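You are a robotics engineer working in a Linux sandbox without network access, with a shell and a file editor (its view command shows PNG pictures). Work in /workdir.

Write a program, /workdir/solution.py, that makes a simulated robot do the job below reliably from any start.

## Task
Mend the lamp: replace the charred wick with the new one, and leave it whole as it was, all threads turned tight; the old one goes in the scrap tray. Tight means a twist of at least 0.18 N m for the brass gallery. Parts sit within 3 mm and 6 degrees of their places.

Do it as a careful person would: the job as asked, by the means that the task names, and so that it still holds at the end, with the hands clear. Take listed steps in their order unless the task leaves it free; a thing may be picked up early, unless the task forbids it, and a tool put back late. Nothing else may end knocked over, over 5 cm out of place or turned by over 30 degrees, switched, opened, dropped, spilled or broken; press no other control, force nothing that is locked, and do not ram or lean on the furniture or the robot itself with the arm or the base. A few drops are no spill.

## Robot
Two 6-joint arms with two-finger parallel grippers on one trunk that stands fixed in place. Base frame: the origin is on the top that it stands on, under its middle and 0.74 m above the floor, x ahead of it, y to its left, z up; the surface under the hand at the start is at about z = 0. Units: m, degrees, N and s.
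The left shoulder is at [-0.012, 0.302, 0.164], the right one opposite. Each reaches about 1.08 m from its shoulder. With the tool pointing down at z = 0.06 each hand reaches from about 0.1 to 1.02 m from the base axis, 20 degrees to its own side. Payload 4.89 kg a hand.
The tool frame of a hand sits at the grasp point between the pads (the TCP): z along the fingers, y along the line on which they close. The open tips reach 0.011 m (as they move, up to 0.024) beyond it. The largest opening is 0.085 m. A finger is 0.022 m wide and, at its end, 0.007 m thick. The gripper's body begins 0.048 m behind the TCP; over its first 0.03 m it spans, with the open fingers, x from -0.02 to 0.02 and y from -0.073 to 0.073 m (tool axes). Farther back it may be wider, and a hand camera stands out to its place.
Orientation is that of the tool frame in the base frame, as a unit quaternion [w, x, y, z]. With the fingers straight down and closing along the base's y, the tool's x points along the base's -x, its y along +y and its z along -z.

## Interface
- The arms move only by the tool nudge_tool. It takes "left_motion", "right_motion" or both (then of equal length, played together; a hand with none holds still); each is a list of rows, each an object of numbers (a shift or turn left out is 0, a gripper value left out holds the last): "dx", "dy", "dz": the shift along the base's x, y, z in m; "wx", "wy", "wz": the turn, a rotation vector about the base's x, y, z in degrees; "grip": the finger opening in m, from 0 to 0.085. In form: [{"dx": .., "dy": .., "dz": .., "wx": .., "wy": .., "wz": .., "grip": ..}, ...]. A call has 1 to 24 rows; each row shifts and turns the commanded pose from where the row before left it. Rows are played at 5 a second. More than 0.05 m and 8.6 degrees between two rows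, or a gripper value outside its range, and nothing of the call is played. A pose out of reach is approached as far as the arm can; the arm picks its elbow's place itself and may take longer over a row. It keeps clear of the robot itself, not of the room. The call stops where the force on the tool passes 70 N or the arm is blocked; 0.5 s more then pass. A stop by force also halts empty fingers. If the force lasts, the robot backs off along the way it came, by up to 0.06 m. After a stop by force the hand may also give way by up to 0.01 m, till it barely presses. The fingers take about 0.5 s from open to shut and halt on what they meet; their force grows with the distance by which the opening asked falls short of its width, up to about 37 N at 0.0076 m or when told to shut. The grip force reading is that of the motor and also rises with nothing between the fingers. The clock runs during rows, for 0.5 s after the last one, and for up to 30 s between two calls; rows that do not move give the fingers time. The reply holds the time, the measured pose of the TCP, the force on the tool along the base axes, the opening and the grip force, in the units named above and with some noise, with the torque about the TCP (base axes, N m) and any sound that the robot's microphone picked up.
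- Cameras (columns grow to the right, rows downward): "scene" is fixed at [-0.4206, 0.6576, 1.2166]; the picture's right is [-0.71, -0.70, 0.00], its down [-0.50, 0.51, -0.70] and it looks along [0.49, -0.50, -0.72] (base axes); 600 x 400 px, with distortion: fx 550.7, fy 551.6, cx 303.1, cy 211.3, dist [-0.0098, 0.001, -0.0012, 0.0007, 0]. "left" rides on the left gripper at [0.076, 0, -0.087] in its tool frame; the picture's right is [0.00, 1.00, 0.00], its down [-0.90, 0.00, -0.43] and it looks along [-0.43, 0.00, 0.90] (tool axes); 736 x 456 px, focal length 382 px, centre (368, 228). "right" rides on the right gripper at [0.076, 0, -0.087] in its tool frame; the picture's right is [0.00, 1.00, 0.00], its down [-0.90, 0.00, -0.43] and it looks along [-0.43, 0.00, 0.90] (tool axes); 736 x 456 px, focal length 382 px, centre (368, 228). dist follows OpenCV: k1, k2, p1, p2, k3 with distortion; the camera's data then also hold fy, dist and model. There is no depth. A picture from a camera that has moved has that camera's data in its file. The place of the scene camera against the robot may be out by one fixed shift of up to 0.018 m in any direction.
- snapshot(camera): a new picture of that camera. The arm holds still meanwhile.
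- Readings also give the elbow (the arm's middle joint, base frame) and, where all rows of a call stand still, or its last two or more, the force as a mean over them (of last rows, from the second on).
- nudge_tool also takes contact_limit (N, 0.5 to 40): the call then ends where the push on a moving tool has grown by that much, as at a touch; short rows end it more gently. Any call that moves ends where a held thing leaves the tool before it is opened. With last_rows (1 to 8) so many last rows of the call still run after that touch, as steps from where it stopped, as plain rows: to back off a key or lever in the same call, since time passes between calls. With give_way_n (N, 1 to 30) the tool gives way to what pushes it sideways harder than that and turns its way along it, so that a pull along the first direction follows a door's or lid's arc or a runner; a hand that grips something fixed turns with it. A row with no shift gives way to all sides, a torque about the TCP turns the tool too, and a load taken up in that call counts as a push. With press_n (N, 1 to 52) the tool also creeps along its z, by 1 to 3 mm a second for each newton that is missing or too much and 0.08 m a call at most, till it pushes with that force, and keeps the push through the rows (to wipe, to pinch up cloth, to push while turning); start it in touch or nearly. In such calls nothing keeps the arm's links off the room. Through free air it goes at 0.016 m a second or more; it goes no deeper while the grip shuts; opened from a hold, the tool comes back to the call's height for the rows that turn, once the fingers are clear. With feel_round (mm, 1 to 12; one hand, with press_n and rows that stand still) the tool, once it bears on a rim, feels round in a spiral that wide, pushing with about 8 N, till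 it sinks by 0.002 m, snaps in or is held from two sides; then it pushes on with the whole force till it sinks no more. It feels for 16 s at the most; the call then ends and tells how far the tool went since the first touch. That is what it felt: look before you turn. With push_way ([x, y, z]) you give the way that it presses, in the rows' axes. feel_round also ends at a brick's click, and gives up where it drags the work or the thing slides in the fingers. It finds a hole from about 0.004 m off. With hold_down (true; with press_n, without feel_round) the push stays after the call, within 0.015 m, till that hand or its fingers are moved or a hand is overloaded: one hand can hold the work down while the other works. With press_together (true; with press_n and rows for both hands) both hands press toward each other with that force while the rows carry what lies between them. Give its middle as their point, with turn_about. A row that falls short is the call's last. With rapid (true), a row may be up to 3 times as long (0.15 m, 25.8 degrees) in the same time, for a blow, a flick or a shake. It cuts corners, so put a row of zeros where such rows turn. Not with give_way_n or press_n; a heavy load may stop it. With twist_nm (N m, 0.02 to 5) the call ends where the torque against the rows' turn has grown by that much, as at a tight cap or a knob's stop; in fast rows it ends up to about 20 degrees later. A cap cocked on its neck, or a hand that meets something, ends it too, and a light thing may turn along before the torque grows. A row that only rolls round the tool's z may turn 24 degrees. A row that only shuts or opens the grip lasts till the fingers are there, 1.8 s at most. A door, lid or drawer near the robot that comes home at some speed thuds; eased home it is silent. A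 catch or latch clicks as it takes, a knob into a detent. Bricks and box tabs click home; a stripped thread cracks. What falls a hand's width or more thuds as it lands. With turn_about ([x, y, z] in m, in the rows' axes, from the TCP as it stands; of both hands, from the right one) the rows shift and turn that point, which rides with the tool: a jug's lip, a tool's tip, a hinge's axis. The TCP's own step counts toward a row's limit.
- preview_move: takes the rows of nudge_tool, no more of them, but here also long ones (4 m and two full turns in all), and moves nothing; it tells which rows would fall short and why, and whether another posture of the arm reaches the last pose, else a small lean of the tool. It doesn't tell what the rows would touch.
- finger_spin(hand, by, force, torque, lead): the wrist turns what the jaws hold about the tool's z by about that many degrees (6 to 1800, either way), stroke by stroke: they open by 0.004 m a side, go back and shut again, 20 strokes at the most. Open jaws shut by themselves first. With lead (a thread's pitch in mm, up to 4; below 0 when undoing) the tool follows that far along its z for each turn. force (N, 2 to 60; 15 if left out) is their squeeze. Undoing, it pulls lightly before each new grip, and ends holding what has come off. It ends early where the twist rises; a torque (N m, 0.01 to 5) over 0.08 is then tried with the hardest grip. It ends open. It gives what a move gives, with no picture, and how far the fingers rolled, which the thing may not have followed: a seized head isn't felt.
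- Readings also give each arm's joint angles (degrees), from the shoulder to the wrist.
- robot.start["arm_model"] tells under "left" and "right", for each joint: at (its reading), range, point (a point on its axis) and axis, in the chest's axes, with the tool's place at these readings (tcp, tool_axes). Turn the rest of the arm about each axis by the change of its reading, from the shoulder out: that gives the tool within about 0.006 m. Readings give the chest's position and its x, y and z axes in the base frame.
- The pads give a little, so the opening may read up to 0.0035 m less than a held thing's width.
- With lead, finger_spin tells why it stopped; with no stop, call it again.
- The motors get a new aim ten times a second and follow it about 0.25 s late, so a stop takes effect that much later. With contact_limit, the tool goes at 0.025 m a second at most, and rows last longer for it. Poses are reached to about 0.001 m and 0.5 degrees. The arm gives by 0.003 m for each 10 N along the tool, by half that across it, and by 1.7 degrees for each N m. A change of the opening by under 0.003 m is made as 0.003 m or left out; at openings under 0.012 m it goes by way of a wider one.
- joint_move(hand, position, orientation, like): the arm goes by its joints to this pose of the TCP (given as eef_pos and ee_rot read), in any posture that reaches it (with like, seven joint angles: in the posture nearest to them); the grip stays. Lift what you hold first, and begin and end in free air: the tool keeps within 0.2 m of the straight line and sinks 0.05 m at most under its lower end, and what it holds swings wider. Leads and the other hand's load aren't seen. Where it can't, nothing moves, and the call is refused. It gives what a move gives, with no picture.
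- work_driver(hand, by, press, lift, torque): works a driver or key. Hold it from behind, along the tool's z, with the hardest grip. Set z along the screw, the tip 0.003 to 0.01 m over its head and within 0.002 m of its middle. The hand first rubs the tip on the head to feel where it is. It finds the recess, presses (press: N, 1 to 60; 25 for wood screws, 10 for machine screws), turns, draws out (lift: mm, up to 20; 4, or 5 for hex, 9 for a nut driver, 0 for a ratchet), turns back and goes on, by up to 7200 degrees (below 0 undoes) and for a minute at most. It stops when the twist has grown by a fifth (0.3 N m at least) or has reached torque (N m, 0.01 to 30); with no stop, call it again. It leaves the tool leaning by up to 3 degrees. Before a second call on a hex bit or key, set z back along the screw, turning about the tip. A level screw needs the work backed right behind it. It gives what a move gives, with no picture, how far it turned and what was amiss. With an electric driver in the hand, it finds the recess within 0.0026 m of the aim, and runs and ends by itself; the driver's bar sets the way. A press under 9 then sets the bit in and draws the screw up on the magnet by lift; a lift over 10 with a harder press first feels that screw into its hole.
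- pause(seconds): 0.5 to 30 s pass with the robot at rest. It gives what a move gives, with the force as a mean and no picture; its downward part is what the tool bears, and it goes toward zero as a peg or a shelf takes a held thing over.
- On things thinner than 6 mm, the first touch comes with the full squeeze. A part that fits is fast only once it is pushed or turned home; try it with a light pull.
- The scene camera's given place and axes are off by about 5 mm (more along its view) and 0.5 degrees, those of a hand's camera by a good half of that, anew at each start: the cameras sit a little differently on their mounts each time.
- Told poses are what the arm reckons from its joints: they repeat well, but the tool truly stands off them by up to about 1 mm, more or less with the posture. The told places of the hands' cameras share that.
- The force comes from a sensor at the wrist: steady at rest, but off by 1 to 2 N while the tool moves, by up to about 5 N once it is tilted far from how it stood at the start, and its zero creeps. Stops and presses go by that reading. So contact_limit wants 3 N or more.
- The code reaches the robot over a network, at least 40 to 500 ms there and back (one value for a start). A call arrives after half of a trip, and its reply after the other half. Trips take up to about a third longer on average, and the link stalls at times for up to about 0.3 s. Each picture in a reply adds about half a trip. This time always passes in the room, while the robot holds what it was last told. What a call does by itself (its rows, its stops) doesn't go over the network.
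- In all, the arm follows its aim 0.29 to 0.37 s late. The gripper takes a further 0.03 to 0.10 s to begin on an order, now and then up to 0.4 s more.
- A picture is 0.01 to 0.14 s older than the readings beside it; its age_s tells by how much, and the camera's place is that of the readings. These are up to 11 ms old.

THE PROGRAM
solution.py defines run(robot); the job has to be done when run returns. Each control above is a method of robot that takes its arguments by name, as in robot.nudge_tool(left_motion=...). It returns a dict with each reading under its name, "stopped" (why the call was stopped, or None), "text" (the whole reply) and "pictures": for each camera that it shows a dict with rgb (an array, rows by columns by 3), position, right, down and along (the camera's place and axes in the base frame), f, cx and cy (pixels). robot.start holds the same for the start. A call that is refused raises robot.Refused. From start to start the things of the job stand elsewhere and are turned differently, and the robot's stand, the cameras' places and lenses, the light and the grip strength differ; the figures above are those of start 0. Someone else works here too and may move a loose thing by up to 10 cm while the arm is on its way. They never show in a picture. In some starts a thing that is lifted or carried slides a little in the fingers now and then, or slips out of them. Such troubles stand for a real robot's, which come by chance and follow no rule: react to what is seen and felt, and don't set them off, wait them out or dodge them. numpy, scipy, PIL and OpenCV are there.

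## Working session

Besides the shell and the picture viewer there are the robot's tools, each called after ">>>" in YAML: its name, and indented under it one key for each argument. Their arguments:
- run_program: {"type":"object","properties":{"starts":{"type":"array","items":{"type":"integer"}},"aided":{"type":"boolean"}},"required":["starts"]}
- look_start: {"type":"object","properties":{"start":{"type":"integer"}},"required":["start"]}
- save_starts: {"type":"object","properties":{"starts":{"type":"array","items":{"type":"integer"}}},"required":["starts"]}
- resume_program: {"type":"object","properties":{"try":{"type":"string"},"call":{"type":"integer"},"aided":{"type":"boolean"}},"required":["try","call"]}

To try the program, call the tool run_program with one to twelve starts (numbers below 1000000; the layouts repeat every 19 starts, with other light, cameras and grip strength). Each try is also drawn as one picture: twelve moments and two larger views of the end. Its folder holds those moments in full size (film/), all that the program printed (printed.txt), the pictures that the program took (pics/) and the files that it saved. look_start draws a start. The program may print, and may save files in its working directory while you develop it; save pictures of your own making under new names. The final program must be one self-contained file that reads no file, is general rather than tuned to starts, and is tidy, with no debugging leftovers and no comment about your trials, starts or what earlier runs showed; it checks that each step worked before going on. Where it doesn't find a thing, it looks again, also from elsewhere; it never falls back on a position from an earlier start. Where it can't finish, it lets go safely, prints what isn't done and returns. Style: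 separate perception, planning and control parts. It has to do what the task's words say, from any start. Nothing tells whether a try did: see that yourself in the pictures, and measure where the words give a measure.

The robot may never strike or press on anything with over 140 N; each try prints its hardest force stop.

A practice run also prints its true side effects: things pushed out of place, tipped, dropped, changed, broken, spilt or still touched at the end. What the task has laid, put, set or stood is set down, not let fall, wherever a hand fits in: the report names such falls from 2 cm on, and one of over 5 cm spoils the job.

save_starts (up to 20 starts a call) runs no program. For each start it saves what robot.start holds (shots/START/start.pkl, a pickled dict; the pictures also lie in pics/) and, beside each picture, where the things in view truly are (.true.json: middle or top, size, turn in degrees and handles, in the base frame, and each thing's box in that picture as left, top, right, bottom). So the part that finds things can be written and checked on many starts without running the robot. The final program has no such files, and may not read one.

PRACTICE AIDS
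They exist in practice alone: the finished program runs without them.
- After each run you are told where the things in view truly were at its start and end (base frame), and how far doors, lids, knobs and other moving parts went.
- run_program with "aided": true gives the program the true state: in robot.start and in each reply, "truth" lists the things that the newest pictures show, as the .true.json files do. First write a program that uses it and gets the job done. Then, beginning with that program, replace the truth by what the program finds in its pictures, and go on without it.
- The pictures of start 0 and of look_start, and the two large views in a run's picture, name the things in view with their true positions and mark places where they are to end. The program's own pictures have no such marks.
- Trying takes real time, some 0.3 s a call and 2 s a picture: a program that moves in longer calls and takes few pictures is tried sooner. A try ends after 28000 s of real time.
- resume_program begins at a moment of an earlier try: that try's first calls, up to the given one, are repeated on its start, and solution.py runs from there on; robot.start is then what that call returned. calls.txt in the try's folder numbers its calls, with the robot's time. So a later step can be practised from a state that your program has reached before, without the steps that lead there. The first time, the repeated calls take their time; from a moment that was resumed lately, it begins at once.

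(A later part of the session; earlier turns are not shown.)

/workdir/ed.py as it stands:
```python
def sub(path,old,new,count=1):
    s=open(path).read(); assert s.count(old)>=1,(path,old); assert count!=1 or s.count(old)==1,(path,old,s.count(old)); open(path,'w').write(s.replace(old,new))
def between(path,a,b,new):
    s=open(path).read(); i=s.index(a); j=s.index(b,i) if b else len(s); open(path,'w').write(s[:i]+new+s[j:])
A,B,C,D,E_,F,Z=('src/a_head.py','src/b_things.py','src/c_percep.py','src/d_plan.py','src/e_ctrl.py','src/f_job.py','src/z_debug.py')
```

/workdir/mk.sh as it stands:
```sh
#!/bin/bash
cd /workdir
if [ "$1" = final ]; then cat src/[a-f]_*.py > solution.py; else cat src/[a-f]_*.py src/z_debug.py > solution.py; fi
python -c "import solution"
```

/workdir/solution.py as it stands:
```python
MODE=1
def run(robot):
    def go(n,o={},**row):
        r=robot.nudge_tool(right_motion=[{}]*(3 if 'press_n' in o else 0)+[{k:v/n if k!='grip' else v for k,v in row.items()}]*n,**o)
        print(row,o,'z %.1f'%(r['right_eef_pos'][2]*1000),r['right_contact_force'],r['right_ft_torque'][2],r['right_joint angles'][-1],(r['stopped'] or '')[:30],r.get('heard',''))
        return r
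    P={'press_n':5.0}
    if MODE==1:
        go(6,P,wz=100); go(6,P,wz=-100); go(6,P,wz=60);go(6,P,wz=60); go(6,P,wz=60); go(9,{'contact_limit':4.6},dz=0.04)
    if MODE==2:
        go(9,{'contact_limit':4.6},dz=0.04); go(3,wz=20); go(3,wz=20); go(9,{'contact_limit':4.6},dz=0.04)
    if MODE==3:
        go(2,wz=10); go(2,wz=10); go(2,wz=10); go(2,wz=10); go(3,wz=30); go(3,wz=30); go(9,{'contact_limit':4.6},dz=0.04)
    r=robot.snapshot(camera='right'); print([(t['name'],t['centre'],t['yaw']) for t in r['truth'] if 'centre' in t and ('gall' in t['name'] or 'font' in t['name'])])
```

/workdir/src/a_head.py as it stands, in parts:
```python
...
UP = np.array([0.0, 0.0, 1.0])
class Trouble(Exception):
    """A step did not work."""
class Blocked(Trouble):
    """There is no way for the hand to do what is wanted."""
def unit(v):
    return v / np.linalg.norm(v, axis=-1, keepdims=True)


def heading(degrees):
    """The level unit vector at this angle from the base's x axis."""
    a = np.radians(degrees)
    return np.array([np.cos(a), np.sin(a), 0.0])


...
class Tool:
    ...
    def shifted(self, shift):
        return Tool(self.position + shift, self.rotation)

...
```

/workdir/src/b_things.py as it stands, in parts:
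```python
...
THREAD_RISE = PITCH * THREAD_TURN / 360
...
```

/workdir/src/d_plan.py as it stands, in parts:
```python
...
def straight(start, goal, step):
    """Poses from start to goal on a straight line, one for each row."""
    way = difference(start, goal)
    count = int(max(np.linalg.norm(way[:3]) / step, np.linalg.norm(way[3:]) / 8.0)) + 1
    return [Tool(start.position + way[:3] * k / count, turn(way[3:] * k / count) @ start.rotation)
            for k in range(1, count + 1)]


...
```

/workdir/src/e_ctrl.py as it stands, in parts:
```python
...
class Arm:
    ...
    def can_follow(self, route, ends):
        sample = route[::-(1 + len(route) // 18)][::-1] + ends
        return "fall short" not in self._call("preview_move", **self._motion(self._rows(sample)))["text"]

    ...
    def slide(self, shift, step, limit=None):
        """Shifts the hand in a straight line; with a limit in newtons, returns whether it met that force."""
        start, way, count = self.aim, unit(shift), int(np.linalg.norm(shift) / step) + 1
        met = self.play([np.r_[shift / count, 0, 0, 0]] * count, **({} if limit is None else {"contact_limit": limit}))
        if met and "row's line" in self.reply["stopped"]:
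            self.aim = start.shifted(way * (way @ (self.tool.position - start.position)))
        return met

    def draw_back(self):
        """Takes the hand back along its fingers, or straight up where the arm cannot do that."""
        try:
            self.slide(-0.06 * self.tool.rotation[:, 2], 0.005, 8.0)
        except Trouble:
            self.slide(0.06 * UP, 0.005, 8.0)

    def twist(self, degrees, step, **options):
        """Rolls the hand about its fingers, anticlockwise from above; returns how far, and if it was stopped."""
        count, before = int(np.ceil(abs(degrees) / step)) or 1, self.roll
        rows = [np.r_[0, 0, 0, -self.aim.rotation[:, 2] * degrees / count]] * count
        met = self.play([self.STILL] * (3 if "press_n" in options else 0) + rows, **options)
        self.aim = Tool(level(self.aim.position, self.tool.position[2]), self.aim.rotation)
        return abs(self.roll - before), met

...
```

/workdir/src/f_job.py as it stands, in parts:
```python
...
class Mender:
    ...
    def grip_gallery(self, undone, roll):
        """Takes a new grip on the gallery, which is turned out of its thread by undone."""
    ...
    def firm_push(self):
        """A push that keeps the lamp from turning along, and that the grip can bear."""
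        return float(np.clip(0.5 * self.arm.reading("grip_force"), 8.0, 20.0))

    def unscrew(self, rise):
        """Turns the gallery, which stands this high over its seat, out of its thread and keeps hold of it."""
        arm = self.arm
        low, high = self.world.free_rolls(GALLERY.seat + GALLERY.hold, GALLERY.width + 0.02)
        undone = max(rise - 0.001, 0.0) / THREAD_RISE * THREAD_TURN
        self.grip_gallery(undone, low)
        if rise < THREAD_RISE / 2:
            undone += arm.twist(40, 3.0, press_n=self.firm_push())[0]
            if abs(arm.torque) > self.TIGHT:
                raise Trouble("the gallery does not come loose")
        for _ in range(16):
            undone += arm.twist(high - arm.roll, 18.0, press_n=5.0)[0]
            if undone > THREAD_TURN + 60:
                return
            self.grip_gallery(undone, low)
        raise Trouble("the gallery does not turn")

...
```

```bash
cd /workdir && cat > th.py <<'EOF'
def run(robot):
    def go(n,o={},**row):
        r=robot.nudge_tool(right_motion=[{}]*(3 if 'press_n' in o else 0)+[{k:v/n if k!='grip' else v for k,v in row.items()}]*n,**o)
        s=robot.snapshot(camera='right')
        print(row,o,'z %.1f'%(r['right_eef_pos'][2]*1000),r['right_contact_force'],r['right_ft_torque'][2],r['right_joint angles'][-1],(r['stopped'] or '')[:130],r.get('heard',''),[(t['centre'][2],t['yaw']) for t in s['truth'] if 'centre' in t and ('gall' in t['name'] or 'font' in t['name'])])
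        return r
    P={'press_n':5.0}; L={'contact_limit':4.6}
    go(2)
    if MODE==1:
        go(6,P,wz=-30); go(6,P,wz=30); go(6,P,wz=30);go(6,P,wz=30); go(6,P,wz=30); go(9,L,dz=0.04); go(9,L,dz=0.04)
    if MODE==2:
        go(9,L,dz=0.04); go(3,wz=20); go(3,wz=20); go(9,L,dz=0.04)
EOF
(echo MODE=2; cat th.py) > solution.py; grep -n '#28[0-9]\|#29[0-9]' runs/037_start210/printed.txt | cut -c1-240; grep -n -A32 '>> unscrew' runs/031_start212/printed.txt | cut -c1-200 | tail -14
```

```text
358:   #280 t=535 n=12 d=[   0.      0.      0.   -209.99] -> [150.4   0.1 182.6] F [0.0, -0.5, 0.5] Tz 0.0 op 0.0851 0.3  
359:   #281 t=536 n=1 d=[0 0 0 0] 0.074-> [150.4   0.1 182.6] F [0.0, -0.7, 0.9] Tz -0.01 op 0.0741 0.2  
360:   #282 t=538 n=2 d=[0.  0.1 0.  0. ] -> [150.4   0.1 182.6] F [-0.1, -0.7, 0.6] Tz 0.0 op 0.0741 0.2  
361:   #283 t=541 n=12 d=[  0.    0.  -55.9   0. ] {'contact_limit': 5.0}-> [149.9   0.3 126. ] F [0.5, -1.0, 1.2] Tz 0.01 op 0.0741 0.1  
362:   #284 t=542 n=1 d=[0 0 0 0] 0.044-> [149.9   0.3 126.4] F [0.7, -0.9, 2.1] Tz 0.01 op 0.0541 28.8  
363:   #285 t=547 n=20 d=[  0.     0.     0.   300.22] {'press_n': 5.0}-> [150.1   0.4 122.9] F [-0.6, -1.8, 3.3] Tz -0.39 op 0.0531 26.7  
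364:   #286 t=549 n=10 d=[ 0.   0.  47.8  0. ] {'contact_limit': 4.6}-> [150.   -0.3 123. ] F [-1.0, -3.6, 1.0] Tz 0.03 op 0.0531 25.4 stopped in row 2 (right hand): the force on the tool changed by as much as was asked; the  
365:   #287 t=550 n=1 d=[ 0.  0. -1.  0.] {'contact_limit': 12.0}-> [150.   -0.3 123. ] F [-0.9, -5.5, 4.2] Tz 0.01 op 0.0531 25.6  
369:   #288 t=552 n=1 d=[0 0 0 0] 0.0671-> [150.   -0.3 122.9] F [-0.4, -0.6, 0.8] Tz 0.0 op 0.0676 0.0  
370:   #289 t=555 n=13 d=[-0.1  0.  60.   0. ] {'contact_limit': 8.0}-> [149.7   0.2 182.2] F [-0.1, -0.8, 0.7] Tz -0.01 op 0.0676 0.1  
372:   #290 t=557 n=1 d=[0 0 0 0] 0.085-> [149.7   0.1 182. ] F [0.4, -0.5, 0.4] Tz 0.0 op 0.0851 0.1  
373:   #291 preview every row is in reach
375:   #292 preview every row is in reach
376:   #293 t=562 n=17 d=[  0.     0.1    0.   -90.18] -> [149.7   0.1 181.9] F [-0.7, -0.8, 0.4] Tz -0.02 op 0.0851 0.1  
380:   #295 t=566 n=12 d=[   0.      0.      0.   -209.95] -> [149.9   0.3 181.9] F [0.0, -1.2, 0.8] Tz 0.0 op 0.0851 0.1  
381:   #296 t=568 n=1 d=[0 0 0 0] 0.074-> [149.9   0.3 181.8] F [0.0, -0.9, 1.1] Tz 0.0 op 0.0743 0.0  
382:   #297 t=569 n=2 d=[ 1.    0.1   0.   -0.12] -> [150.8   0.5 181.6] F [-0.2, -0.6, 0.5] Tz 0.0 op 0.0743 0.0  
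383:   #298 t=572 n=12 d=[  0.    0.  -55.3   0. ] {'contact_limit': 5.0}-> [150.9   0.7 126.7] F [-0.2, -0.8, 0.9] Tz 0.0 op 0.0743 0.0  
384:   #299 t=574 n=1 d=[0 0 0 0] 0.044-> [150.9   0.8 127. ] F [-0.3, -0.2, 1.8] Tz -0.01 op 0.0536 27.1  
431:EVENTS 2 TROUBLES ['off 48 up 11 -> r 38 z 128 tilt 21', '#235 the hand cannot get there', '#235 the gallery is not to be found', '#273 the gallery does not sit right', '#287 the gallery does not come off', '#307 the gallery does not co
127-   #119 t=236 n=17 d=[   0.      0.      0.   -300.12] -> [150.7 100.7 126. ] F [0.5, -0.5, 0.6] Tz 0.0 op 0.0676 0.1  
128-   #120 t=238 n=2 d=[-0.1 -0.1  1.  -0. ] -> [150.3 100.6 126.9] F [0.3, -0.7, 0.7] Tz 0.01 op 0.0676 0.1  
129-   #121 t=239 n=1 d=[0 0 0 0] 0.044-> [150.  100.3 127.1] F [1.0, -0.8, 0.9] Tz 0.01 op 0.0536 29.2  
130-   #122 t=244 n=20 d=[  0.    0.    0.  299.7] {'press_n': 5.0}-> [149.9 101.1 128.2] F [1.3, -0.2, 5.5] Tz -0.02 op 0.0536 29.4  
131-   #123 t=246 n=9 d=[ 0.   0.  42.9  0. ] {'contact_limit': 4.6}-> [149.9 100.6 169. ] F [0.6, 0.1, -1.4] Tz -0.01 op 0.0536 29.7  
132-   #124 t=248 n=3 d=[ 0.  0. 16.  0.] -> [149.6 100.  184.9] F [0.4, 0.4, -0.4] Tz 0.0 op 0.0536 29.4  
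133->> park gallery
134-   #125 preview every row is in reach
135-  chose [ 400.08 -420.05   37.1 ] roll -7 lean 0
136-   #126 preview every row is in reach
137-   #127 t=255 n=24 d=[ 271.2  -351.6    15.1  -167.68] -> [ 421.1 -251.2  199.8] F [0.9, 0.3, 0.5] Tz 0.01 op 0.0536 28.7  
138-   #128 t=259 n=15 d=[ -21.4  -168.9   -65.1   -77.57] -> [ 400.2 -420.5  134.7] F [0.1, 0.3, 0.9] Tz 0.01 op 0.0536 29.4  
139-   #129 t=260 n=2 d=[-0.1   0.5   2.4  -0.09] -> [ 400.2 -419.3  137.5] F [1.0, -0.4, -0.1] Tz 0.0 op 0.0536 29.2  
140-  held [-0.12  0.01 37.64] [-0.02  0.17] q 0.88
```

>>> resume_program:
  try: "037_start210"
  call: 284
  aided: true

```text
start 210: the program ran to its end; ended at 552 s after 10 calls; force stops 0; side effects: oil gallery is still touched; picture: runs/040_start210/film.png
truly, at the start (base frame, m): new wick middle [0.269, 0.145, 0.018], turned 140.0 degrees; glass chimney middle [0.15, 0.0, 0.178], turned -90.0 degrees; green shade middle [0.15, 0.0, 0.159], turned -90.0 degrees; scrap tray top [0.264, -0.187, 0.004], turned -120.0 degrees; leaflet middle [0.444, 0.34, 0.133], turned -96.0 degrees
truly, at the end (base frame, m): new wick middle [0.269, 0.145, 0.018], turned 140.0 degrees; perforated thimble middle [0.205, 0.255, 0.015], turned -150.0 degrees; glass chimney middle [0.445, -0.045, 0.068], turned -179.0 degrees; green shade middle [0.43, -0.36, 0.044], turned 136.0 degrees; brass gallery middle [0.15, -0.001, 0.113], turned 51.0 degrees; oil lamp font middle [0.15, -0.002, 0.065], turned -65.0 degrees; scrap tray middle [0.264, -0.187, 0.013], turned -120.0 degrees; leaflet middle [0.444, 0.34, 0.133], turned -96.0 degrees
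{} {} z 126.3 [0.2, -0.9, 2.0] 0.01 150.2   [(0.113, 24.0), (0.065, -90.0)]
{'dz': 0.04} {'contact_limit': 4.6} z 126.4 [-1.8, -3.8, 1.4] 0.0 150.3 stopped in row 2 (right hand): the force on the tool changed by as much as was asked; the commanded pose now lies on the row's lin  [(0.113, 24.0), (0.065, -90.0)]
{'wz': 20} {} z 126.3 [-0.9, -0.3, 1.0] -0.27 130.6   [(0.113, 32.0), (0.065, -84.0)]
{'wz': 20} {} z 126.1 [-0.1, -2.8, 0.9] -0.22 110.5   [(0.113, 51.0), (0.065, -65.0)]
{'dz': 0.04} {'contact_limit': 4.6} z 126.1 [-1.6, -1.3, 0.2] -0.01 110.3 stopped in row 2 (right hand): the force on the tool changed by as much as was asked; the commanded pose now lies on the row's lin  [(0.113, 51.0), (0.065, -65.0)]
```

```bash
cd /workdir && (echo MODE=1; cat th.py) > solution.py
```

```text
(no output)
```

>>> resume_program:
  try: "037_start210"
  call: 284
  aided: true

```text
start 210: the program ran to its end; ended at 567 s after 16 calls; force stops 0; side effects: oil gallery is still touched; picture: runs/041_start210/film.png
truly, at the start (base frame, m): new wick middle [0.269, 0.145, 0.018], turned 140.0 degrees; glass chimney middle [0.15, 0.0, 0.178], turned -90.0 degrees; green shade middle [0.15, 0.0, 0.159], turned -90.0 degrees; scrap tray top [0.264, -0.187, 0.004], turned -120.0 degrees; leaflet middle [0.444, 0.34, 0.133], turned -96.0 degrees
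truly, at the end (base frame, m): new wick middle [0.269, 0.145, 0.018], turned 140.0 degrees; perforated thimble middle [0.205, 0.255, 0.015], turned -150.0 degrees; glass chimney middle [0.445, -0.045, 0.068], turned -179.0 degrees; green shade middle [0.43, -0.36, 0.044], turned 136.0 degrees; brass gallery middle [0.151, 0.0, 0.19], turned 118.0 degrees; charred wick middle [0.15, 0.0, 0.103], turned -88.0 degrees; scrap tray top [0.264, -0.187, 0.004], turned -120.0 degrees; oil lamp font middle [0.15, 0.0, 0.065], turned -90.0 degrees; scrap tray middle [0.264, -0.187, 0.013], turned -120.0 degrees
{} {} z 126.3 [0.2, -0.9, 2.0] 0.01 150.2   [(0.113, 24.0), (0.065, -90.0)]
{'wz': -30} {'press_n': 5.0} z 126.2 [-3.7, 2.1, 6.2] 0.05 175.4   [(0.113, -2.0), (0.065, -90.0)]
{'wz': 30} {'press_n': 5.0} z 126.3 [-2.8, 1.5, 4.1] -0.03 146.1   [(0.113, 27.0), (0.065, -90.0)]
{'wz': 30} {'press_n': 5.0} z 126.3 [-4.0, 1.8, 3.4] -0.02 115.8   [(0.113, 58.0), (0.065, -90.0)]
{'wz': 30} {'press_n': 5.0} z 126.3 [-3.1, -0.8, 4.1] -0.02 86.0   [(0.113, 87.0), (0.065, -90.0)]
{'wz': 30} {'press_n': 5.0} z 126.3 [-3.3, -0.8, 4.4] -0.01 56.0   [(0.113, 118.0), (0.065, -90.0)]
{'dz': 0.04} {'contact_limit': 4.6} z 164.8 [0.1, -1.2, -0.5] 0.0 55.8   [(0.151, 118.0), (0.065, -90.0)]
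{'dz': 0.04} {'contact_limit': 4.6} z 204.3 [0.3, -0.7, -0.7] 0.0 55.9   [(0.19, 118.0), (0.065, -90.0)]
```

```bash
cd /workdir && python - <<'EOF'
from ed import *
sub(F,'''        self.grip_gallery(undone, low)
        if rise < THREAD_RISE / 2:
            undone += arm.twist(40, 3.0, press_n=self.firm_push())[0]
            if abs(arm.torque) > self.TIGHT:
                raise Trouble("the gallery does not come loose")
''','''        if rise < THREAD_RISE / 2:
            self.grip_gallery(undone, low)
            undone += arm.twist(40, 3.0, press_n=self.firm_push())[0]
            if abs(arm.torque) > self.TIGHT:
                raise Trouble("the gallery does not come loose")
        else:  # on the very start of its thread it jams, unless it is first turned in a little
            self.grip_gallery(undone, low + 45)
            undone -= arm.twist(-45, 7.5, press_n=5.0)[0]
''')
EOF
./mk.sh; grep -n 'TROUBLE' runs/037_start216/printed.txt | cut -c1-200 | head -30; awk '/#415 /,/#445 /' runs/037_start216/printed.txt | cut -c1-260
```

```text
299:TROUBLE the hand cannot get there
300:TROUBLE the gallery is not to be found
326:TROUBLE the gallery is caught on something
498:TROUBLE the gallery is not to be found
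567:TROUBLE the right hand did not get where it was sent
569:TROUBLE the right hand did not get where it was sent
574:TROUBLE the right hand did not get where it was sent
576:TROUBLE the right hand did not get where it was sent
581:TROUBLE the right hand did not get where it was sent
583:TROUBLE the right hand did not get where it was sent
585:TROUBLE there were too many setbacks with the gallery
591:TROUBLE the right hand did not get where it was sent
593:TROUBLE the right hand did not get where it was sent
613:TROUBLE the hand cannot get there
618:EVENTS 4 TROUBLES ['off 15 up 2 -> r 42 z 112 tilt 89', '#236 the hand cannot get there', '#236 the gallery is not to be found', '#261 the gallery is caught on something', '#374 the gallery is not
   #415 t=828 n=5 d=[-26.1   45.7  -75.2   -0.26] -> [ 427.1 -371.1   85.5] F [0.0, -0.7, 0.2] Tz 0.01 op 0.0744 0.0  
  inplace gallery True [ 392.23 -309.02   24.99] [ 0.49 -0.87 -0.01] [0.63, 0.3, 0.28]
   #417 t=830 n=1 d=[0 0 0 0] 0.074-> [ 427.1 -371.2   85.5] F [-0.1, -0.8, 0.2] Tz 0.0 op 0.0744 0.0  
   #418 t=832 n=2 d=[ 0.2   0.   -0.1   0.15] -> [ 427.1 -371.2   85.5] F [-0.2, -0.8, 0.4] Tz 0.0 op 0.0744 0.0  
   #419 t=835 n=12 d=[-16.3  29.  -49.3   0. ] {'contact_limit': 5.0}-> [ 411.1 -341.9   35.7] F [0.0, -0.9, 1.2] Tz -0.02 op 0.0744 0.1  
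   #420 t=837 n=1 d=[0 0 0 0] 0.044-> [ 411.1 -342.    35.8] F [0.1, -1.0, 1.2] Tz 0.0 op 0.0541 22.2  
   #421 t=839 n=7 d=[  8.2 -14.6  24.9   0. ] {'contact_limit': 7.1}-> [ 419.1 -356.3   60.5] F [-0.1, -0.7, -0.9] Tz -0.02 op 0.0541 22.3  
   #422 t=841 n=5 d=[ 24.7  -43.9   74.6    0.02] -> [ 443.3 -400.7  135.5] F [0.0, -0.5, -0.6] Tz -0.01 op 0.0541 22.6  
>> park gallery
   #423 preview right hand would fall short: row 13, 14, 15, 16, 17 (row 13: the arm would meet the robot's body; short by 0.004 m and 0.0 degrees; another posture of
   #424 preview every row is in reach
  chose [ 497.22 -262.78   37.94] roll 69 lean 56
   #425 preview every row is in reach
EVENT #426 t=851 SLIDE brass gallery [ 8.83 -0.08 16.26] -> [ 7.71  0.38 17.46] tilt 1 at [ 0.5  -0.26  0.2 ]
   #426 t=851 n=24 d=[ 53.6  137.8   67.5   61.13] -> [ 497.  -262.5  203.1] F [0.9, -2.4, 1.1] Tz 0.32 op 0.0541 22.4  
   #427 t=853 n=4 d=[  0.   0. -65.   0.] -> [ 497.1 -262.4  138. ] F [0.5, -1.8, 1.2] Tz 0.24 op 0.0541 22.2  
  held [24.58 -0.18 29.76] [-48.18  -0.07] q 0.75
   #429 t=856 n=5 d=[ -0.7   -0.4  -81.2    0.05] -> [ 496.7 -262.6   57. ] F [1.3, -1.5, 0.8] Tz 0.28 op 0.0541 21.6  
   #430 t=859 n=15 d=[  0.   0. -28.   0.] {'contact_limit': 3.0}-> [ 496.7 -262.8   36.6] F [0.6, -2.0, 2.5] Tz 0.26 op 0.0541 22.7 stopped in row 13 (right hand): the force on the tool changed by as much as was asked; the 
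   #431 t=860 n=1 d=[0 0 0 0] 0.06810000000000001-> [ 496.6 -262.8   36.6] F [0.5, -1.9, 1.8] Tz 0.25 op 0.0684 0.0  
   #432 t=863 n=12 d=[-35.9 -35.5  32.4   0. ] {'contact_limit': 8.0}-> [ 480.1 -279.6   51.2] F [1.6, -1.8, 1.3] Tz 0.32 op 0.0684 0.0  [('right hand out of reach, approached as far as the arm can', "row 7 (row 7: the arm would meet the robot's body; short by
TROUBLE the right hand did not get where it was sent
   #433 t=864 n=13 d=[ 0.  0. 60.  0.] {'contact_limit': 8.0}-> [ 479.8 -279.4   52.9] F [1.5, -1.9, 1.3] Tz 0.31 op 0.0684 0.0  [('right hand out of reach, approached as far as the arm can', "row 1 (row 1: the arm would meet the robot's body; short by 0.003 m
TROUBLE the right hand did not get where it was sent
Setback: the right hand did not get where it was sent.
>> back_off
   #434 t=866 n=1 d=[0 0 0 0] 0.0824-> [ 479.8 -279.4   52.8] F [1.7, -1.8, 1.2] Tz 0.33 op 0.0824 0.0  
   #435 t=867 n=12 d=[-35.9 -35.5  32.4   0. ] {'contact_limit': 8.0}-> [ 479.8 -279.4   52.9] F [1.7, -1.8, 1.2] Tz 0.32 op 0.0824 0.0  [('right hand out of reach, approached as far as the arm can', "row 1 (row 1: the arm would meet the robot's body; short by
TROUBLE the right hand did not get where it was sent
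   #436 t=868 n=13 d=[ 0.  0. 60.  0.] {'contact_limit': 8.0}-> [ 479.8 -279.4   52.9] F [1.6, -1.9, 1.4] Tz 0.32 op 0.0824 0.0  [('right hand out of reach, approached as far as the arm can', "row 1 (row 1: the arm would meet the robot's body; short by 0.005 m
TROUBLE the right hand did not get where it was sent
Setback: the right hand did not get where it was sent.
>> back_off
   #437 t=870 n=1 d=[0 0 0 0] 0.085-> [ 479.8 -279.4   52.8] F [1.6, -1.8, 1.4] Tz 0.3 op 0.0853 0.0  
   #438 t=871 n=13 d=[-36.  -35.4  32.4   0. ] {'contact_limit': 8.0}-> [ 479.8 -279.4   52.8] F [1.5, -2.0, 1.4] Tz 0.32 op 0.0853 0.1  [('right hand out of reach, approached as far as the arm can', "row 1 (row 1: the arm would meet the robot's body; short by
TROUBLE the right hand did not get where it was sent
   #439 t=872 n=13 d=[ 0.  0. 60.  0.] {'contact_limit': 8.0}-> [ 479.8 -279.4   52.8] F [1.6, -1.9, 1.3] Tz 0.31 op 0.0853 0.0  [('right hand out of reach, approached as far as the arm can', "row 1 (row 1: the arm would meet the robot's body; short by 0.005 m
TROUBLE the right hand did not get where it was sent
Setback: the right hand did not get where it was sent.
TROUBLE there were too many setbacks with the gallery
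>> give_up 
Stopped: there were too many setbacks with the gallery.
>> back_off
   #440 t=873 n=1 d=[0 0 0 0] 0.085-> [ 479.8 -279.4   52.8] F [1.5, -1.8, 1.3] Tz 0.3 op 0.0853 0.0  
   #441 t=874 n=13 d=[-36.  -35.4  32.4   0. ] {'contact_limit': 8.0}-> [ 479.8 -279.4   52.8] F [1.6, -2.0, 1.5] Tz 0.33 op 0.0853 0.1  [('right hand out of reach, approached as far as the arm can', "row 1 (row 1: the arm would meet the robot's body; short by
TROUBLE the right hand did not get where it was sent
   #442 t=876 n=13 d=[ 0.  0. 60.  0.] {'contact_limit': 8.0}-> [ 479.8 -279.4   52.8] F [1.5, -1.7, 1.3] Tz 0.29 op 0.0853 0.1  [('right hand out of reach, approached as far as the arm can', "row 1 (row 1: the arm would meet the robot's body; short by 0.005 m
TROUBLE the right hand did not get where it was sent
While clearing up: the right hand did not get where it was sent.
   #443 preview right hand would fall short: row 1, 2, 3, 4, 5, 6, 7, 8, 9, 10, 11, 12 (row 1: the arm would meet the robot's body; short by 0.041 m and 0.0 degrees; 
   #444 preview right hand would fall short: row 1, 2, 3, 4, 5, 6, 7, 8, 9, 10, 11, 12 (row 1: the arm would meet the robot's body; short by 0.041 m and 0.0 degrees; 
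   #445 preview right hand would fall short: row 1, 2, 3, 4, 5, 6, 7, 8, 9, 10, 11, 12, 13, 14, 15 (row 1: the arm would meet the robot's body; short by 0.041 m and 0
```

```bash
cd /workdir && python - <<'EOF'
from ed import *
between(E_,'    def draw_back(self):','    def twist(self','''    def draw_back(self):
        """Takes the hand back along its fingers, or upwards where the arm cannot do that."""
        ways = [-self.aim.rotation[:, 2], UP] + [unit(UP + heading(azimuth)) for azimuth in range(0, 360, 90)]
        for way in ways:
            if self.can_follow(straight(self.aim, self.aim.shifted(0.06 * way), 0.02), []):
                self.slide(0.06 * way, 0.005, 8.0)
                return
        raise Blocked("the hand cannot be drawn back")

''')
EOF
cat ed.py; sed -n '/def draw_back/,/def open_to/p' src/e_ctrl.py; cat drop.py; cat overlamp.py
```

```text
def sub(path,old,new,count=1):
    s=open(path).read(); assert s.count(old)>=1,(path,old); assert count!=1 or s.count(old)==1,(path,old,s.count(old)); open(path,'w').write(s.replace(old,new))
def between(path,a,b,new):
    s=open(path).read(); i=s.index(a); j=s.index(b,i) if b else len(s); open(path,'w').write(s[:i]+new+s[j:])
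A,B,C,D,E_,F,Z=('src/a_head.py','src/b_things.py','src/c_percep.py','src/d_plan.py','src/e_ctrl.py','src/f_job.py','src/z_debug.py')
    def draw_back(self):
        """Takes the hand back along its fingers, or upwards where the arm cannot do that."""
        ways = [-self.aim.rotation[:, 2], UP] + [unit(UP + heading(azimuth)) for azimuth in range(0, 360, 90)]
        for way in ways:
            if self.can_follow(straight(self.aim, self.aim.shifted(0.06 * way), 0.02), []):
                self.slide(0.06 * way, 0.005, 8.0)
                return
        raise Blocked("the hand cannot be drawn back")

    def twist(self, degrees, step, **options):
        """Rolls the hand about its fingers, anticlockwise from above; returns how far, and if it was stopped."""
        count, before = int(np.ceil(abs(degrees) / step)) or 1, self.roll
        rows = [np.r_[0, 0, 0, -self.aim.rotation[:, 2] * degrees / count]] * count
        met = self.play([self.STILL] * (3 if "press_n" in options else 0) + rows, **options)
        self.aim = Tool(level(self.aim.position, self.tool.position[2]), self.aim.rotation)
        return abs(self.roll - before), met

    def open_to(self, opening):

_rng=np.random.default_rng(); _drop={'on':None}
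_play=Arm.play
def play(self,rows,**o):
    d=_drop['on']
    if d and self.load and self.load.part is d[0] and self.load.part not in _spy[-1].m.world.fitted and self.carried.foot[2]>0.015:
        rows=np.array(rows); far=np.linalg.norm(rows[:,:3],axis=1).cumsum()
        if far[-1]>d[1]:
            k=int(np.searchsorted(far,d[1])); _drop['on']=None
            if k>18: _play(self,rows[:k-8],**o); rows=rows[k-8:]; k=8
            m=self._motion(rows[:k+4]); m['right_motion'][k]['grip']=min(0.085,self.opening+0.03); name=self.load.part.name; self.load=None
            p=self.aim.position+rows[:max(k-1,0),:3].sum(0)
            self.reply=self._call('nudge_tool',**m); self.aim=self.tool; print('>> DROP',name,'at',p*1000)
            raise Trouble('DROPPED '+name)
        d[1]-=far[-1]
    return _play(self,rows,**o)
Arm.play=play
_carry=Mender.carry
_plan={(p,f) for p in DROPS for f in [_rng.choice(['park','fit']) if p not in(NEW_WICK,OLD_WICK) else 'fit' if p is NEW_WICK else 'scrap']}
def carry(self,part,put,may_clear=True):
    name=[n for n in ('park','fit','scrap') if getattr(self,n)==put][0]
    if (part,name) in _plan and may_clear:
        _plan.remove((part,name)); _drop['on']=[part,_rng.uniform(0.02,0.42) if _rng.random()>0.25 else _rng.uniform(0.0,0.04)]
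    _carry(self,part,put,may_clear)
Mender.carry=carry

_rng=np.random.default_rng()
def dropover(self,part):
    arm,world=self.arm,self.world
    off=_rng.uniform(0,0.05); up=_rng.uniform(0.0,0.03); az=_rng.uniform(0,360)
    arm.move(arm.aim.shifted(off*heading(az)+up*UP))
    arm.load=None; arm.open_to(arm.opening+0.006); arm._call('pause',seconds=2.0); r=arm._call('snapshot',camera='right')
    t=[t for t in r['truth'] if 'centre' in t and part.name.split()[-1] in t['name'] and ('wick' not in part.name or t['name']==part.name)]
    c=t and np.array(t[0]['centre'])-world.lamp.foot
    _spy[-1].troubles.append('off %.0f up %.0f -> '%(off*1000,up*1000)+('r %.0f z %.0f tilt %d'%(1000*np.hypot(*c[:2]),1000*c[2],t[0]['tilt']) if t else 'unseen'))
    print('>> DROP',part.name,_spy[-1].troubles[-1])
Mender.dropover=dropover
Mender.screw_tight=lambda self:None
Mender.ATTEMPTS=3
_init=Mender.__init__
def init(self,r):
    _init(self,r); S=lambda p,f:(p.name,p,f)
    k=[s[1] for s in self.steps].index(PART)
    self.steps=self.steps[:k]+[S(PART,self.dropover),S(PART,self.fit)]*CYCLES
Mender.__init__=init
Mender.review=lambda self:None
```

```bash
cd /workdir && cat src/c_percep.py
```

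```text
# ---------------------------------------------------------------------------
# Perception
# ---------------------------------------------------------------------------

MOUNT_DOUBT = 0.012  # how far a hand's camera may be from its told place
STANDING_SLACK = (0.003, 0.003, 0.0005, 0, 0)
FREE_SLACK = (0.002, 0.002, 0.002, 0.04, 0.04)


class View:
    """A picture with its camera, and what is drawn from it: edges and colours."""

    def __init__(self, picture, mount=np.zeros(6), table_colour=None):
        self.rgb = picture["rgb"]
        self.told_axes = np.array([picture[k] for k in ("right", "down", "along")], float)
        self.told_eye = np.array(picture["position"], float)
        self.focal = float(picture["f"])
        self.centre = np.array([picture["cx"], picture["cy"]], float) - 0.5
        self.mount_at(mount)
        self.open = np.ones(self.rgb.shape[:2], np.uint8)
        self.open[[0, -1]] = self.open[:, [0, -1]] = 0
        light = cv2.GaussianBlur(np.log(self.rgb.astype(np.float32) + 20.0), (0, 0), 0.7)
        self.slopes = [cv2.Scharr(light, cv2.CV_32F, *order, scale=1 / 32) for order in ((1, 0), (0, 1))]
        self.grain = self._grain()
        red, green, blue = cv2.split(np.log(cv2.GaussianBlur(self.rgb.astype(np.float32), (0, 0), 1.0) + 4.0))
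        colours = np.dstack([red - blue, green - (red + blue) / 2, (red + green + blue) / 3])
        self.table_colour = self._table_colour(colours) if table_colour is None else table_colour
        self.colours = colours - self.table_colour
        self.bare = (self.colours[..., 0] < 0.17) & (np.abs(self.colours[..., 1]) < 0.06)

    def _grain(self):
        """For each pixel the doubled angle of the edge there, of length one if it is clear."""
        x, y = self.slopes
        parts = np.dstack([(x * x - y * y).sum(2), (2 * x * y).sum(2), (x * x + y * y).sum(2)])
        parts /= parts[..., 2:] + 6.0 * np.percentile(parts[::4, ::4, 2], 35) + 1e-6
        return cv2.GaussianBlur(parts[..., :2], (0, 0), 1.0)

    def _table_colour(self, colours):
        """The colour of the blue table top, which fills much of an overview."""
        pixels = colours[self.open > 0]
        pixels = pixels[pixels[:, 1] < 0.15]
        return np.median(pixels[pixels[:, 0] < np.percentile(pixels[:, 0], 8) + 0.15], axis=0)

    def covered_by(self, points):
        """The pixels of the body that these points span."""
        return cv2.fillConvexPoly(np.zeros_like(self.open), cv2.convexHull(self.project(points).astype(np.int32)), 1)

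    def behind(self, bodies):
        """This view without what the bodies hide; each is given by points that span it."""
        view = copy.copy(self)
        for points in bodies:
            view.open = view.open & ~self.covered_by(points)
        return view

    def into_tray(self, tray):
        """This view without the tray's walls, and with its empty floor made to look like bare table."""
        view, inner = self.behind([tray.box(TRAY_HEIGHT, 0.004)]), tray.box(TRAY_HEIGHT, -0.006)
        floor = self.open & self.covered_by(inner[::2] + TRAY_FLOOR * UP) & self.covered_by(inner[1::2])
        if floor.any():
            warmth = self.colours[..., 0]
            empty = (floor > 0) & (warmth < np.percentile(warmth[floor > 0], 30) + 0.08)
            view.open, view.bare, view.colours = view.open | floor, self.bare | empty, self.colours * ~empty[..., None]
        return view

    def mount_at(self, mount):
        """Corrects the told camera by a shift and a turn, both in its own axes."""
        self.mount = mount
        self.eye = self.told_eye + mount[:3] @ self.told_axes
        self.axes = turn(mount[3:]) @ self.told_axes

    def project(self, points):
        local = (points - self.eye) @ self.axes.T
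        return local[..., :2] / np.maximum(local[..., 2:], 1e-3) * self.focal + self.centre

    def index(self, pixels):
        """Rows and columns of the nearest pixels; those outside fall on the border."""
        rows, columns = self.open.shape
        return (np.clip(pixels[..., 1] + 0.5, 0, rows - 1).astype(int),
                np.clip(pixels[..., 0] + 0.5, 0, columns - 1).astype(int))

    def on_level(self, pixel, height):
        """Where the ray of a pixel meets a level plane."""
        ray = np.r_[(pixel - self.centre) / self.focal, 1.0] @ self.axes
        return self.eye + ray * (height - self.eye[2]) / min(ray[2], -1e-3)

    def outline(self, shape, pose, pixels_apart=2.5):
        """The shape's edges in this picture: points in its own frame, and pixel normals."""
        frame = tipped(pose.axis)
        spacing = pixels_apart * np.linalg.norm(self.eye - pose.at(shape.height / 2)) / self.focal
        points, directions = shape.edges((self.eye - pose.foot) @ frame, spacing)
        world = pose.foot + points @ frame.T
        along = unit(self.project(world + 1e-4 * directions @ frame.T) - self.project(world) + 1e-9)
        return points, np.c_[-along[:, 1], along[:, 0]]

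    def nearest_edges(self, pixels, normals, reach):
        """Per pixel the best edge along its normal: how far off it is, and how clear."""
        steps = np.arange(-reach - 0.25, reach + 0.3, 0.25)
        line = (pixels[:, None] + normals[:, None] * steps[:, None]).astype(np.float32)
        x, y = (cv2.remap(s, line[..., 0], line[..., 1], cv2.INTER_CUBIC) for s in self.slopes)
        nx, ny = normals[:, 0, None, None], normals[:, 1, None, None]
        across, along = np.linalg.norm(x * nx + y * ny, axis=2), np.linalg.norm(y * nx - x * ny, axis=2)
        peak = (across[:, 1:-1] >= across[:, :-2]) & (across[:, 1:-1] > across[:, 2:])
        merit = np.sqrt(across[:, 1:-1]) * peak * np.exp(-0.5 * (steps[1:-1] / reach) ** 2)
        each, best = np.arange(len(pixels)), merit.argmax(axis=1) + 1
        low, top, high = (across[each, best + k] for k in (-1, 0, 1))
        off = steps[best] + 0.125 * np.clip((high - low) / (2 * top - low - high + 1e-9), -1, 1)
        clear = (top ** 2 - along[each, best] ** 2) / (top ** 2 + along[each, best] ** 2 + 0.012 ** 2)
        return off, np.maximum(clear, 0) * (merit.max(axis=1) > 0) * self.open[self.index(pixels)]


def adjust(shape, views, pose, slack, mount_slack=None, reaches=(3.0, 2.0, 1.5, 1.5)):
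    """Fits the shape's pose to the edges in the pictures, and the camera's mount if asked.

    slack holds how far each of the five values of Pose.moved may be off. Returns
    the pose and the share of the shape's edges that the pictures bear out.
    """
    slack = np.r_[slack, [] if mount_slack is None else mount_slack]
    free = np.flatnonzero(slack)
    change = np.zeros(len(slack))
    mount = views[0].mount

    def pixels(values, outlines):
        moved = pose.moved(values)
        for view in views if mount_slack is not None else ():
            view.mount_at(mount + values[5:])
        frame = tipped(moved.axis)
        return [view.project(moved.foot + points @ frame.T) for view, (points, _) in zip(views, outlines)]

    for reach in reaches:
        outlines = [view.outline(shape, pose.moved(change)) for view in views]
        normals = np.vstack([n for _, n in outlines])
        here = pixels(change, outlines)
        off, clear = np.hstack([view.nearest_edges(p, n, reach) for view, p, (_, n) in zip(views, here, outlines)])
        slopes = np.column_stack([
            ((np.vstack(pixels(change + 0.01 * slack[k] * np.eye(len(slack))[k], outlines))
              - np.vstack(here)) * normals).sum(axis=1) * 100 for k in free])
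        step = np.zeros(len(free))
        for _ in range(6):
            weight = 0.3 * clear ** 2 / (1 + ((off - slopes @ step) / (0.35 * reach)) ** 2) ** 2
            step = np.linalg.solve(slopes.T @ (slopes * weight[:, None]) + np.eye(len(free)),
                                   slopes.T @ (weight * off) - change[free] / slack[free])
        change[free] += step * slack[free]
    shown = np.hstack([view.open[view.index(p)] for view, p in zip(views, pixels(change, outlines))])
    borne_out = (clear > 0.6) & (np.abs(off - slopes @ step) < 1.0)
    return pose.moved(change), borne_out.sum() / max(shown.sum(), 0.6 * len(shown), 1)


def edge_scores(view, shape, pose, shifts):
    """How well the shape's edges lie on the picture's, for each shift of the pose."""
    points, normals = view.outline(shape, pose.moved(np.r_[shifts.mean(axis=0), 0, 0]))
    keep = slice(None, None, 1 + len(points) // 160)
    world = (pose.foot + points[keep] @ tipped(pose.axis).T).astype(np.float32)
    nx, ny = normals[keep].T
    where = view.index(view.project(world + shifts[:, None].astype(np.float32)))
    found, shown = view.grain[where], view.open[where]
    agreement = (found[..., 0] * (nx * nx - ny * ny) + found[..., 1] * (2 * nx * ny)) * shown
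    return agreement.sum(axis=1) / np.maximum(shown.sum(axis=1), 0.6 * len(world) + 1)


def search(view, shape, pose, radius):
    """The level shifts of the pose, up to radius, that fit the picture best, as (score, pose)."""
    step = 2.0 * np.linalg.norm(view.eye - pose.at(shape.height)) / view.focal
    ticks = step * np.arange(-int(radius / step), int(radius / step) + 1)
    scores = np.zeros((len(ticks), len(ticks)), np.float32)
    blocks = np.array_split(np.arange(len(ticks)), 1 + len(ticks) // 40)
    for rows in blocks:
        for columns in blocks:
            x, y = np.meshgrid(ticks[rows], ticks[columns], indexing="ij")
            shifts = np.c_[x.ravel(), y.ravel(), np.zeros(x.size)]
            scores[np.ix_(rows, columns)] = edge_scores(view, shape, pose, shifts).reshape(x.shape)
    peaks = np.argwhere(scores == cv2.dilate(scores, np.ones((5, 5), np.uint8)))
    peaks = peaks[np.argsort(-scores[tuple(peaks.T)])]
    return [(scores[i, j], pose.moved(np.array([ticks[i], ticks[j], 0, 0, 0]))) for i, j in peaks[:3]]


def candidates(view, shape, guesses, radius, slack, count=3):
    """The likeliest poses round the guesses, refined, as (pose, share of edges borne out); the best first."""
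    peaks = sorted((peak for guess in guesses for peak in search(view, shape, guess, radius)), key=lambda p: -p[0])
    return sorted((adjust(shape, [view], pose, slack) for _, pose in peaks[:count]), key=lambda fit: -fit[1])


def upright(view, shape, place, radius, doubt):
    """The pose and share of a thing standing near the place, for a camera up to doubt nearer or farther than told."""
    guesses = [standing(level(place, height)) for height in np.arange(-doubt, doubt + 0.001, 0.004)]
    return candidates(view, shape, guesses, radius, (0.003, 0.003, 0.0005 + doubt / 5, 0, 0))[0]


def calibrate(views, shape, guess):
    """The hand camera's true mount, from pictures of one thing taken all round it."""
    seen = [upright(view, shape, guess.foot, 0.015, MOUNT_DOUBT)[0].foot for view in views]
    rows = np.vstack([np.c_[np.eye(3)[:, :2], -view.told_axes.T] for view in views])
    solution = np.linalg.lstsq(rows, np.hstack(seen), rcond=None)[0]
    for view in views:
        view.mount_at(view.mount + np.r_[solution[2:], 0, 0, 0])
    pose, share = adjust(shape, views, standing(level(solution)), (0.002, 0.002, 0, 0, 0),
                         (0.003, 0.003, 0.003, 0.4, 0.4, 0.4), (4.0, 3.0, 2.0, 1.5, 1.5))
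    return views[0].mount, pose, share


def in_fingers(view, tool, shape, held):
    """How a thing sits between the fingers, in the tool's frame, and the share of edges borne out.

    held is how it sat before. Its weight may have drawn it straight down; a knock may also have
    shifted it sideways between the flat pads, or swung it about the closing line.
    """
    def best_shift(pose, shifts):
        scores = edge_scores(view, shape, pose, shifts)
        return scores.max(), Pose(pose.foot + shifts[scores.argmax()], pose.axis)

    before = tool.to_base(held)
    drops = np.arange(-0.006, shape.height / 2, 0.0005)[:, None] * -UP
    drawn = adjust(shape, [view], best_shift(before, drops)[1], (0.0005, 0.0005, 0.002, 0.015, 0.015))
    shifts = np.vstack([drops[::2] + x * tool.rotation[:, 0] for x in np.arange(-0.008, 0.0081, 0.0005)])
    pads = tool.backed(-0.012).position
    swings = [turn(angle * tool.rotation[:, 1]) for angle in range(-20, 21, 5)]
    guesses = [best_shift(Pose(pads + swing @ (before.foot - pads), swing @ before.axis), shifts) for swing in swings]
    knocked = adjust(shape, [view], max(guesses, key=lambda guess: guess[0])[1], FREE_SLACK)
    pose, share = knocked if knocked[1] > drawn[1] + 0.2 else drawn
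    return tool.to_tool(pose), share


def in_lamp(view, part, lamp):
    """The pose of the lamp's topmost part, in its seat or askew on it; None if it is not there."""
    seat = standing(level(lamp.foot, part.seat))
    rises = np.arange(0, 0.0141, 0.0005)[:, None] * UP
    risen = standing(seat.foot + rises[edge_scores(view, part.shape, seat, rises).argmax()])
    fits = [adjust(part.shape, [view], pose, (0.0007, 0.0007, 0.001, 0.02, 0.02)) for pose in (seat, risen)]
    fits.append(candidates(view, part.shape, [standing(seat.foot + 0.004 * UP)], 0.012, FREE_SLACK)[0])
    pose, share = fits[np.argmax([fit[1] - handicap for fit, handicap in zip(fits, (0.0, 0.05, 0.15))])]
    too_warm = colour_of(view, part.shape, pose)[0] > part.colours[1][0] + 0.25  # the brass below shows instead
    return pose if share > part.plain and not too_warm else None


def lodged(views, part, lamp):
    """The pose of a part that has fallen onto the font and lodged there; None if the views show none."""
    shape, shifts = part.shape, 0.002 * np.array(list(product(range(-2, 3), repeat=3)))
    guesses = [shape.resting(level(lamp.foot + radius * heading(azimuth), height), tilt, azimuth + way)
               for radius, height in LEDGES for azimuth in range(0, 360, 8)
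               for tilt in range(10, 171, 10) for way in (0, 180)]
    scores = np.array([sum(edge_scores(view, shape, guess, shifts) for view in views) for guess in guesses])
    fits = [adjust(shape, views, Pose(guesses[k].foot + shifts[scores[k].argmax()], guesses[k].axis), FREE_SLACK)
            for k in np.argsort(-scores.max(axis=1))[:8]]
    pose, share = max(fits, key=lambda fit: fit[1])
    return pose if share > part.plain and has_hue(views[0], part, pose) else None


def has_hue(view, part, pose):
    low, high = np.array(part.colours)[:, :2]
    hue = colour_of(view, part.shape, pose)[:2]
    return (hue > low).all() and (hue < high).all()


def colour_of(view, shape, pose):
    """The middling colour of what the shape covers in the picture."""
    points, _ = view.outline(shape, pose)
    inside = view.project(pose.foot + points @ tipped(pose.axis).T)
    where = view.index(inside + 0.15 * (inside.mean(axis=0) - inside))
    return np.median(view.colours[where], axis=0)


def sightings(view, part):
    """Rough places on the table of patches that have the part's colour and about its size."""
    low, high = part.colours
    patches = ((view.colours > low) & (view.colours < high)).all(axis=2) & (view.open > 0)
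    patches = cv2.morphologyEx(patches.astype(np.uint8), cv2.MORPH_CLOSE, np.ones((3, 3), np.uint8))
    _, _, boxes, middles = cv2.connectedComponentsWithStats(patches)
    size = np.hypot(2 * part.shape.radius, part.shape.height)
    places = []
    for box, middle in zip(boxes[1:], middles[1:]):
        place = view.on_level(middle, part.shape.height / 2)
        scale = (place - view.eye) @ view.axes[2] / view.focal
        if box[4] * scale ** 2 > 0.06 * size ** 2 and 0.35 * size < box[2:4].max() * scale < 1.7 * size:
            places.append(level(place))
    return places


def stands_out(view, shape, pose, radius):
    """The pose, shifted by up to radius, that best fills a patch on bare table, as (score up to 1, pose)."""
    middle = pose.at(shape.height / 2)
    pixel, scale = view.project(middle), view.focal / max((middle - view.eye) @ view.axes[2], 0.1)
    rings = np.clip(view.project(shape.rings(pose)) - pixel, -400, 400)
    border, reach = int(0.004 * scale) + 1, int(radius * scale)
    half = int(np.abs(rings).max()) + border + 1
    inside = np.zeros((2 * half + 1, 2 * half + 1), np.float32)
    for pair in zip(rings, rings[1:]):
        cv2.fillConvexPoly(inside, cv2.convexHull(np.round(np.vstack(pair) + half).astype(np.int32)), 1)
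    around = cv2.dilate(inside, None, iterations=border) - inside
    covered = view.open * (np.float32(0.5) - view.bare)
    window = cv2.getRectSubPix(covered, (2 * (half + reach) + 1,) * 2, tuple(pixel))
    scores = cv2.matchTemplate(window, inside / inside.sum() - around / around.sum(), cv2.TM_CCORR)
    _, best, _, where = cv2.minMaxLoc(scores)
    return best, Pose(pose.foot + view.on_level(pixel + where - reach, middle[2]) - middle, pose.axis)


def recognise(view, part, guesses, radius):
    """The part resting as in one of the guesses and within radius of it, as (pose, share); or None."""
    lying = abs(guesses[0].axis[2]) < 0.999
    for pose, share in candidates(view, part.shape, guesses, radius, FREE_SLACK if lying else STANDING_SLACK):
        clear = share > part.plain + 0.04 and has_hue(view, part, pose)
        if clear or (tilt_of(pose.axis) > 30 and share > 0.3 and stands_out(view, part.shape, pose, 0.0)[0] > 0.6):
            return (band_at_foot(view, pose) if part is NEW_WICK else pose), share
    return None


def band_at_foot(view, pose):
    """The pose of a new wick, turned round if its brass band shows at the other end."""
    towards = view.eye - pose.at(SLEEVE.height / 2)
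    outwards = unit(towards - (towards @ pose.axis) * pose.axis)
    ends = [pose.at(height) + (SLEEVE.radius - 0.002) * outwards for height in (0.0025, SLEEVE.height - 0.0025)]
    foot, top = view.colours[view.index(view.project(np.array(ends)))][:, 0]
    if abs(pose.axis[2]) > 0.9:  # the lower end only mirrors the table
        foot, top = (NEW_WICK.colours[1][0], top) if pose.axis[2] > 0 else (foot, NEW_WICK.colours[1][0])
    return pose.flipped(SLEEVE.height) if top > foot else pose


def floor_under(point, tray):
    return level(point, TRAY_FLOOR if tray.contains(point) else 0.0)


def loose_fits(view, part, near, tray):
    """Every (merit, pose) in which the view shows the part; the merit counts its edges and its patch.

    The part is looked for standing and fallen wherever its colour shows, and standing widely round near.
    """
    shape, inside = part.shape, view.into_tray(tray)
    fits = [] if near is None else [recognise(inside, part, [standing(level(near))], 0.15)]
    for place in sightings(inside, part):
        floor = floor_under(place, tray)
        fits.append(recognise(view if floor[2] else inside, part, [standing(floor)], 0.03))
        for tilt in part.fallen:
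            poses = [shape.resting(floor, tilt, yaw) for yaw in range(0, 360 if tilt < 180 else 1, 4)]
            ranked = sorted((stands_out(inside, shape, pose, 0.02) for pose in poses), key=lambda fit: -fit[0])
            if ranked[0][0] > 0.5:
                fits.append(recognise(inside, part, [pose for _, pose in ranked[:6]], 0.005))
    return [(share + max(stands_out(inside, shape, pose, 0.0)[0], 0.6), pose) for pose, share in filter(None, fits)]


@dataclass
class Rectangle:
    """A footprint on the table; its length lies along yaw."""
    middle: np.ndarray
    yaw: float
    size: tuple

    def local(self, points):
        return (points - self.middle) @ turn(self.yaw * UP)

    def contains(self, point, margin=0.0):
        return (np.abs(self.local(point)[:2]) < np.divide(self.size, 2) + margin).all()

    def point(self, along, across):
        return self.middle + along * heading(self.yaw) + across * heading(self.yaw + 90)

    def box(self, height, margin):
        """The corners of a box of this height on the footprint, with a margin all round."""
        along, across = np.divide(self.size, 2) + margin
        corners = product((-along, along), (-across, across), (0.0, height))
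        return np.array([self.point(a, b) + z * UP for a, b, z in corners])


class TableMap:
    """A level plane seen from above: 1 where bare table showed through it, -1 where not, 0 unseen."""
    CELL = 0.005

    def __init__(self, views, height=0.0):
        x, y = np.meshgrid(np.arange(-0.2, 0.85, self.CELL), np.arange(-0.9, 0.9, self.CELL), indexing="ij")
        self.points = np.dstack([x, y, np.zeros_like(x)])
        self.cells = np.zeros(x.shape, np.float32)
        for view in views:
            where = view.index(view.project(self.points + height * UP))
            shown = view.open[where] > 0
            self.cells[shown & (self.cells == 0)] = -1
            self.cells[shown & view.bare[where]] = 1
        self.far_edge = x[(self.cells > 0).sum(axis=1) > 40].max(initial=0.0)

    def still_bare(self, view, place, radius):
        """Whether a new picture shows nothing on the table round the place; notes it if it does."""
        disc = np.linalg.norm(self.points - place, axis=2) < radius
        covered = cv2.erode(view.open, np.ones((15, 15), np.uint8)) & ~view.bare
        bare = covered[view.index(view.project(self.points[disc]))].sum() * self.CELL ** 2 < 0.0001
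        if not bare:
            self.cells[disc] = -1
        return bare

    def find_rectangle(self, size, yaws, allowed, open_side=False):
        """The covered rectangle with bare table round it, and how clear it is (2 at best).

        With open_side, the long side to the left of yaw need not border on bare table.
        """
        half = int(np.hypot(*size) / 2 / self.CELL) + 4
        ticks = self.CELL * np.arange(-half, half + 1)
        grid = np.dstack(np.meshgrid(ticks, ticks, [0.0], indexing="ij"))[:, :, :3]
        best = (None, -np.inf)
        for yaw in yaws:
            local = grid @ turn(yaw * UP)
            beyond = (np.abs(local[..., :2]) - np.divide(size, 2)).max(axis=2)
            counted = local[..., 1] < (0.0 if open_side else np.inf)
            inside, outside = (beyond < 0) & (beyond > -0.03) & counted, (beyond > 0) & (beyond < 0.02) & counted
            scores = cv2.filter2D(self.cells, -1, outside / outside.sum() - inside / inside.sum())
            cell = np.unravel_index(np.where(allowed, scores, -np.inf).argmax(), scores.shape)
            if scores[cell] > best[1]:
                best = (Rectangle(self.points[cell], yaw, size), scores[cell])
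        return best
```

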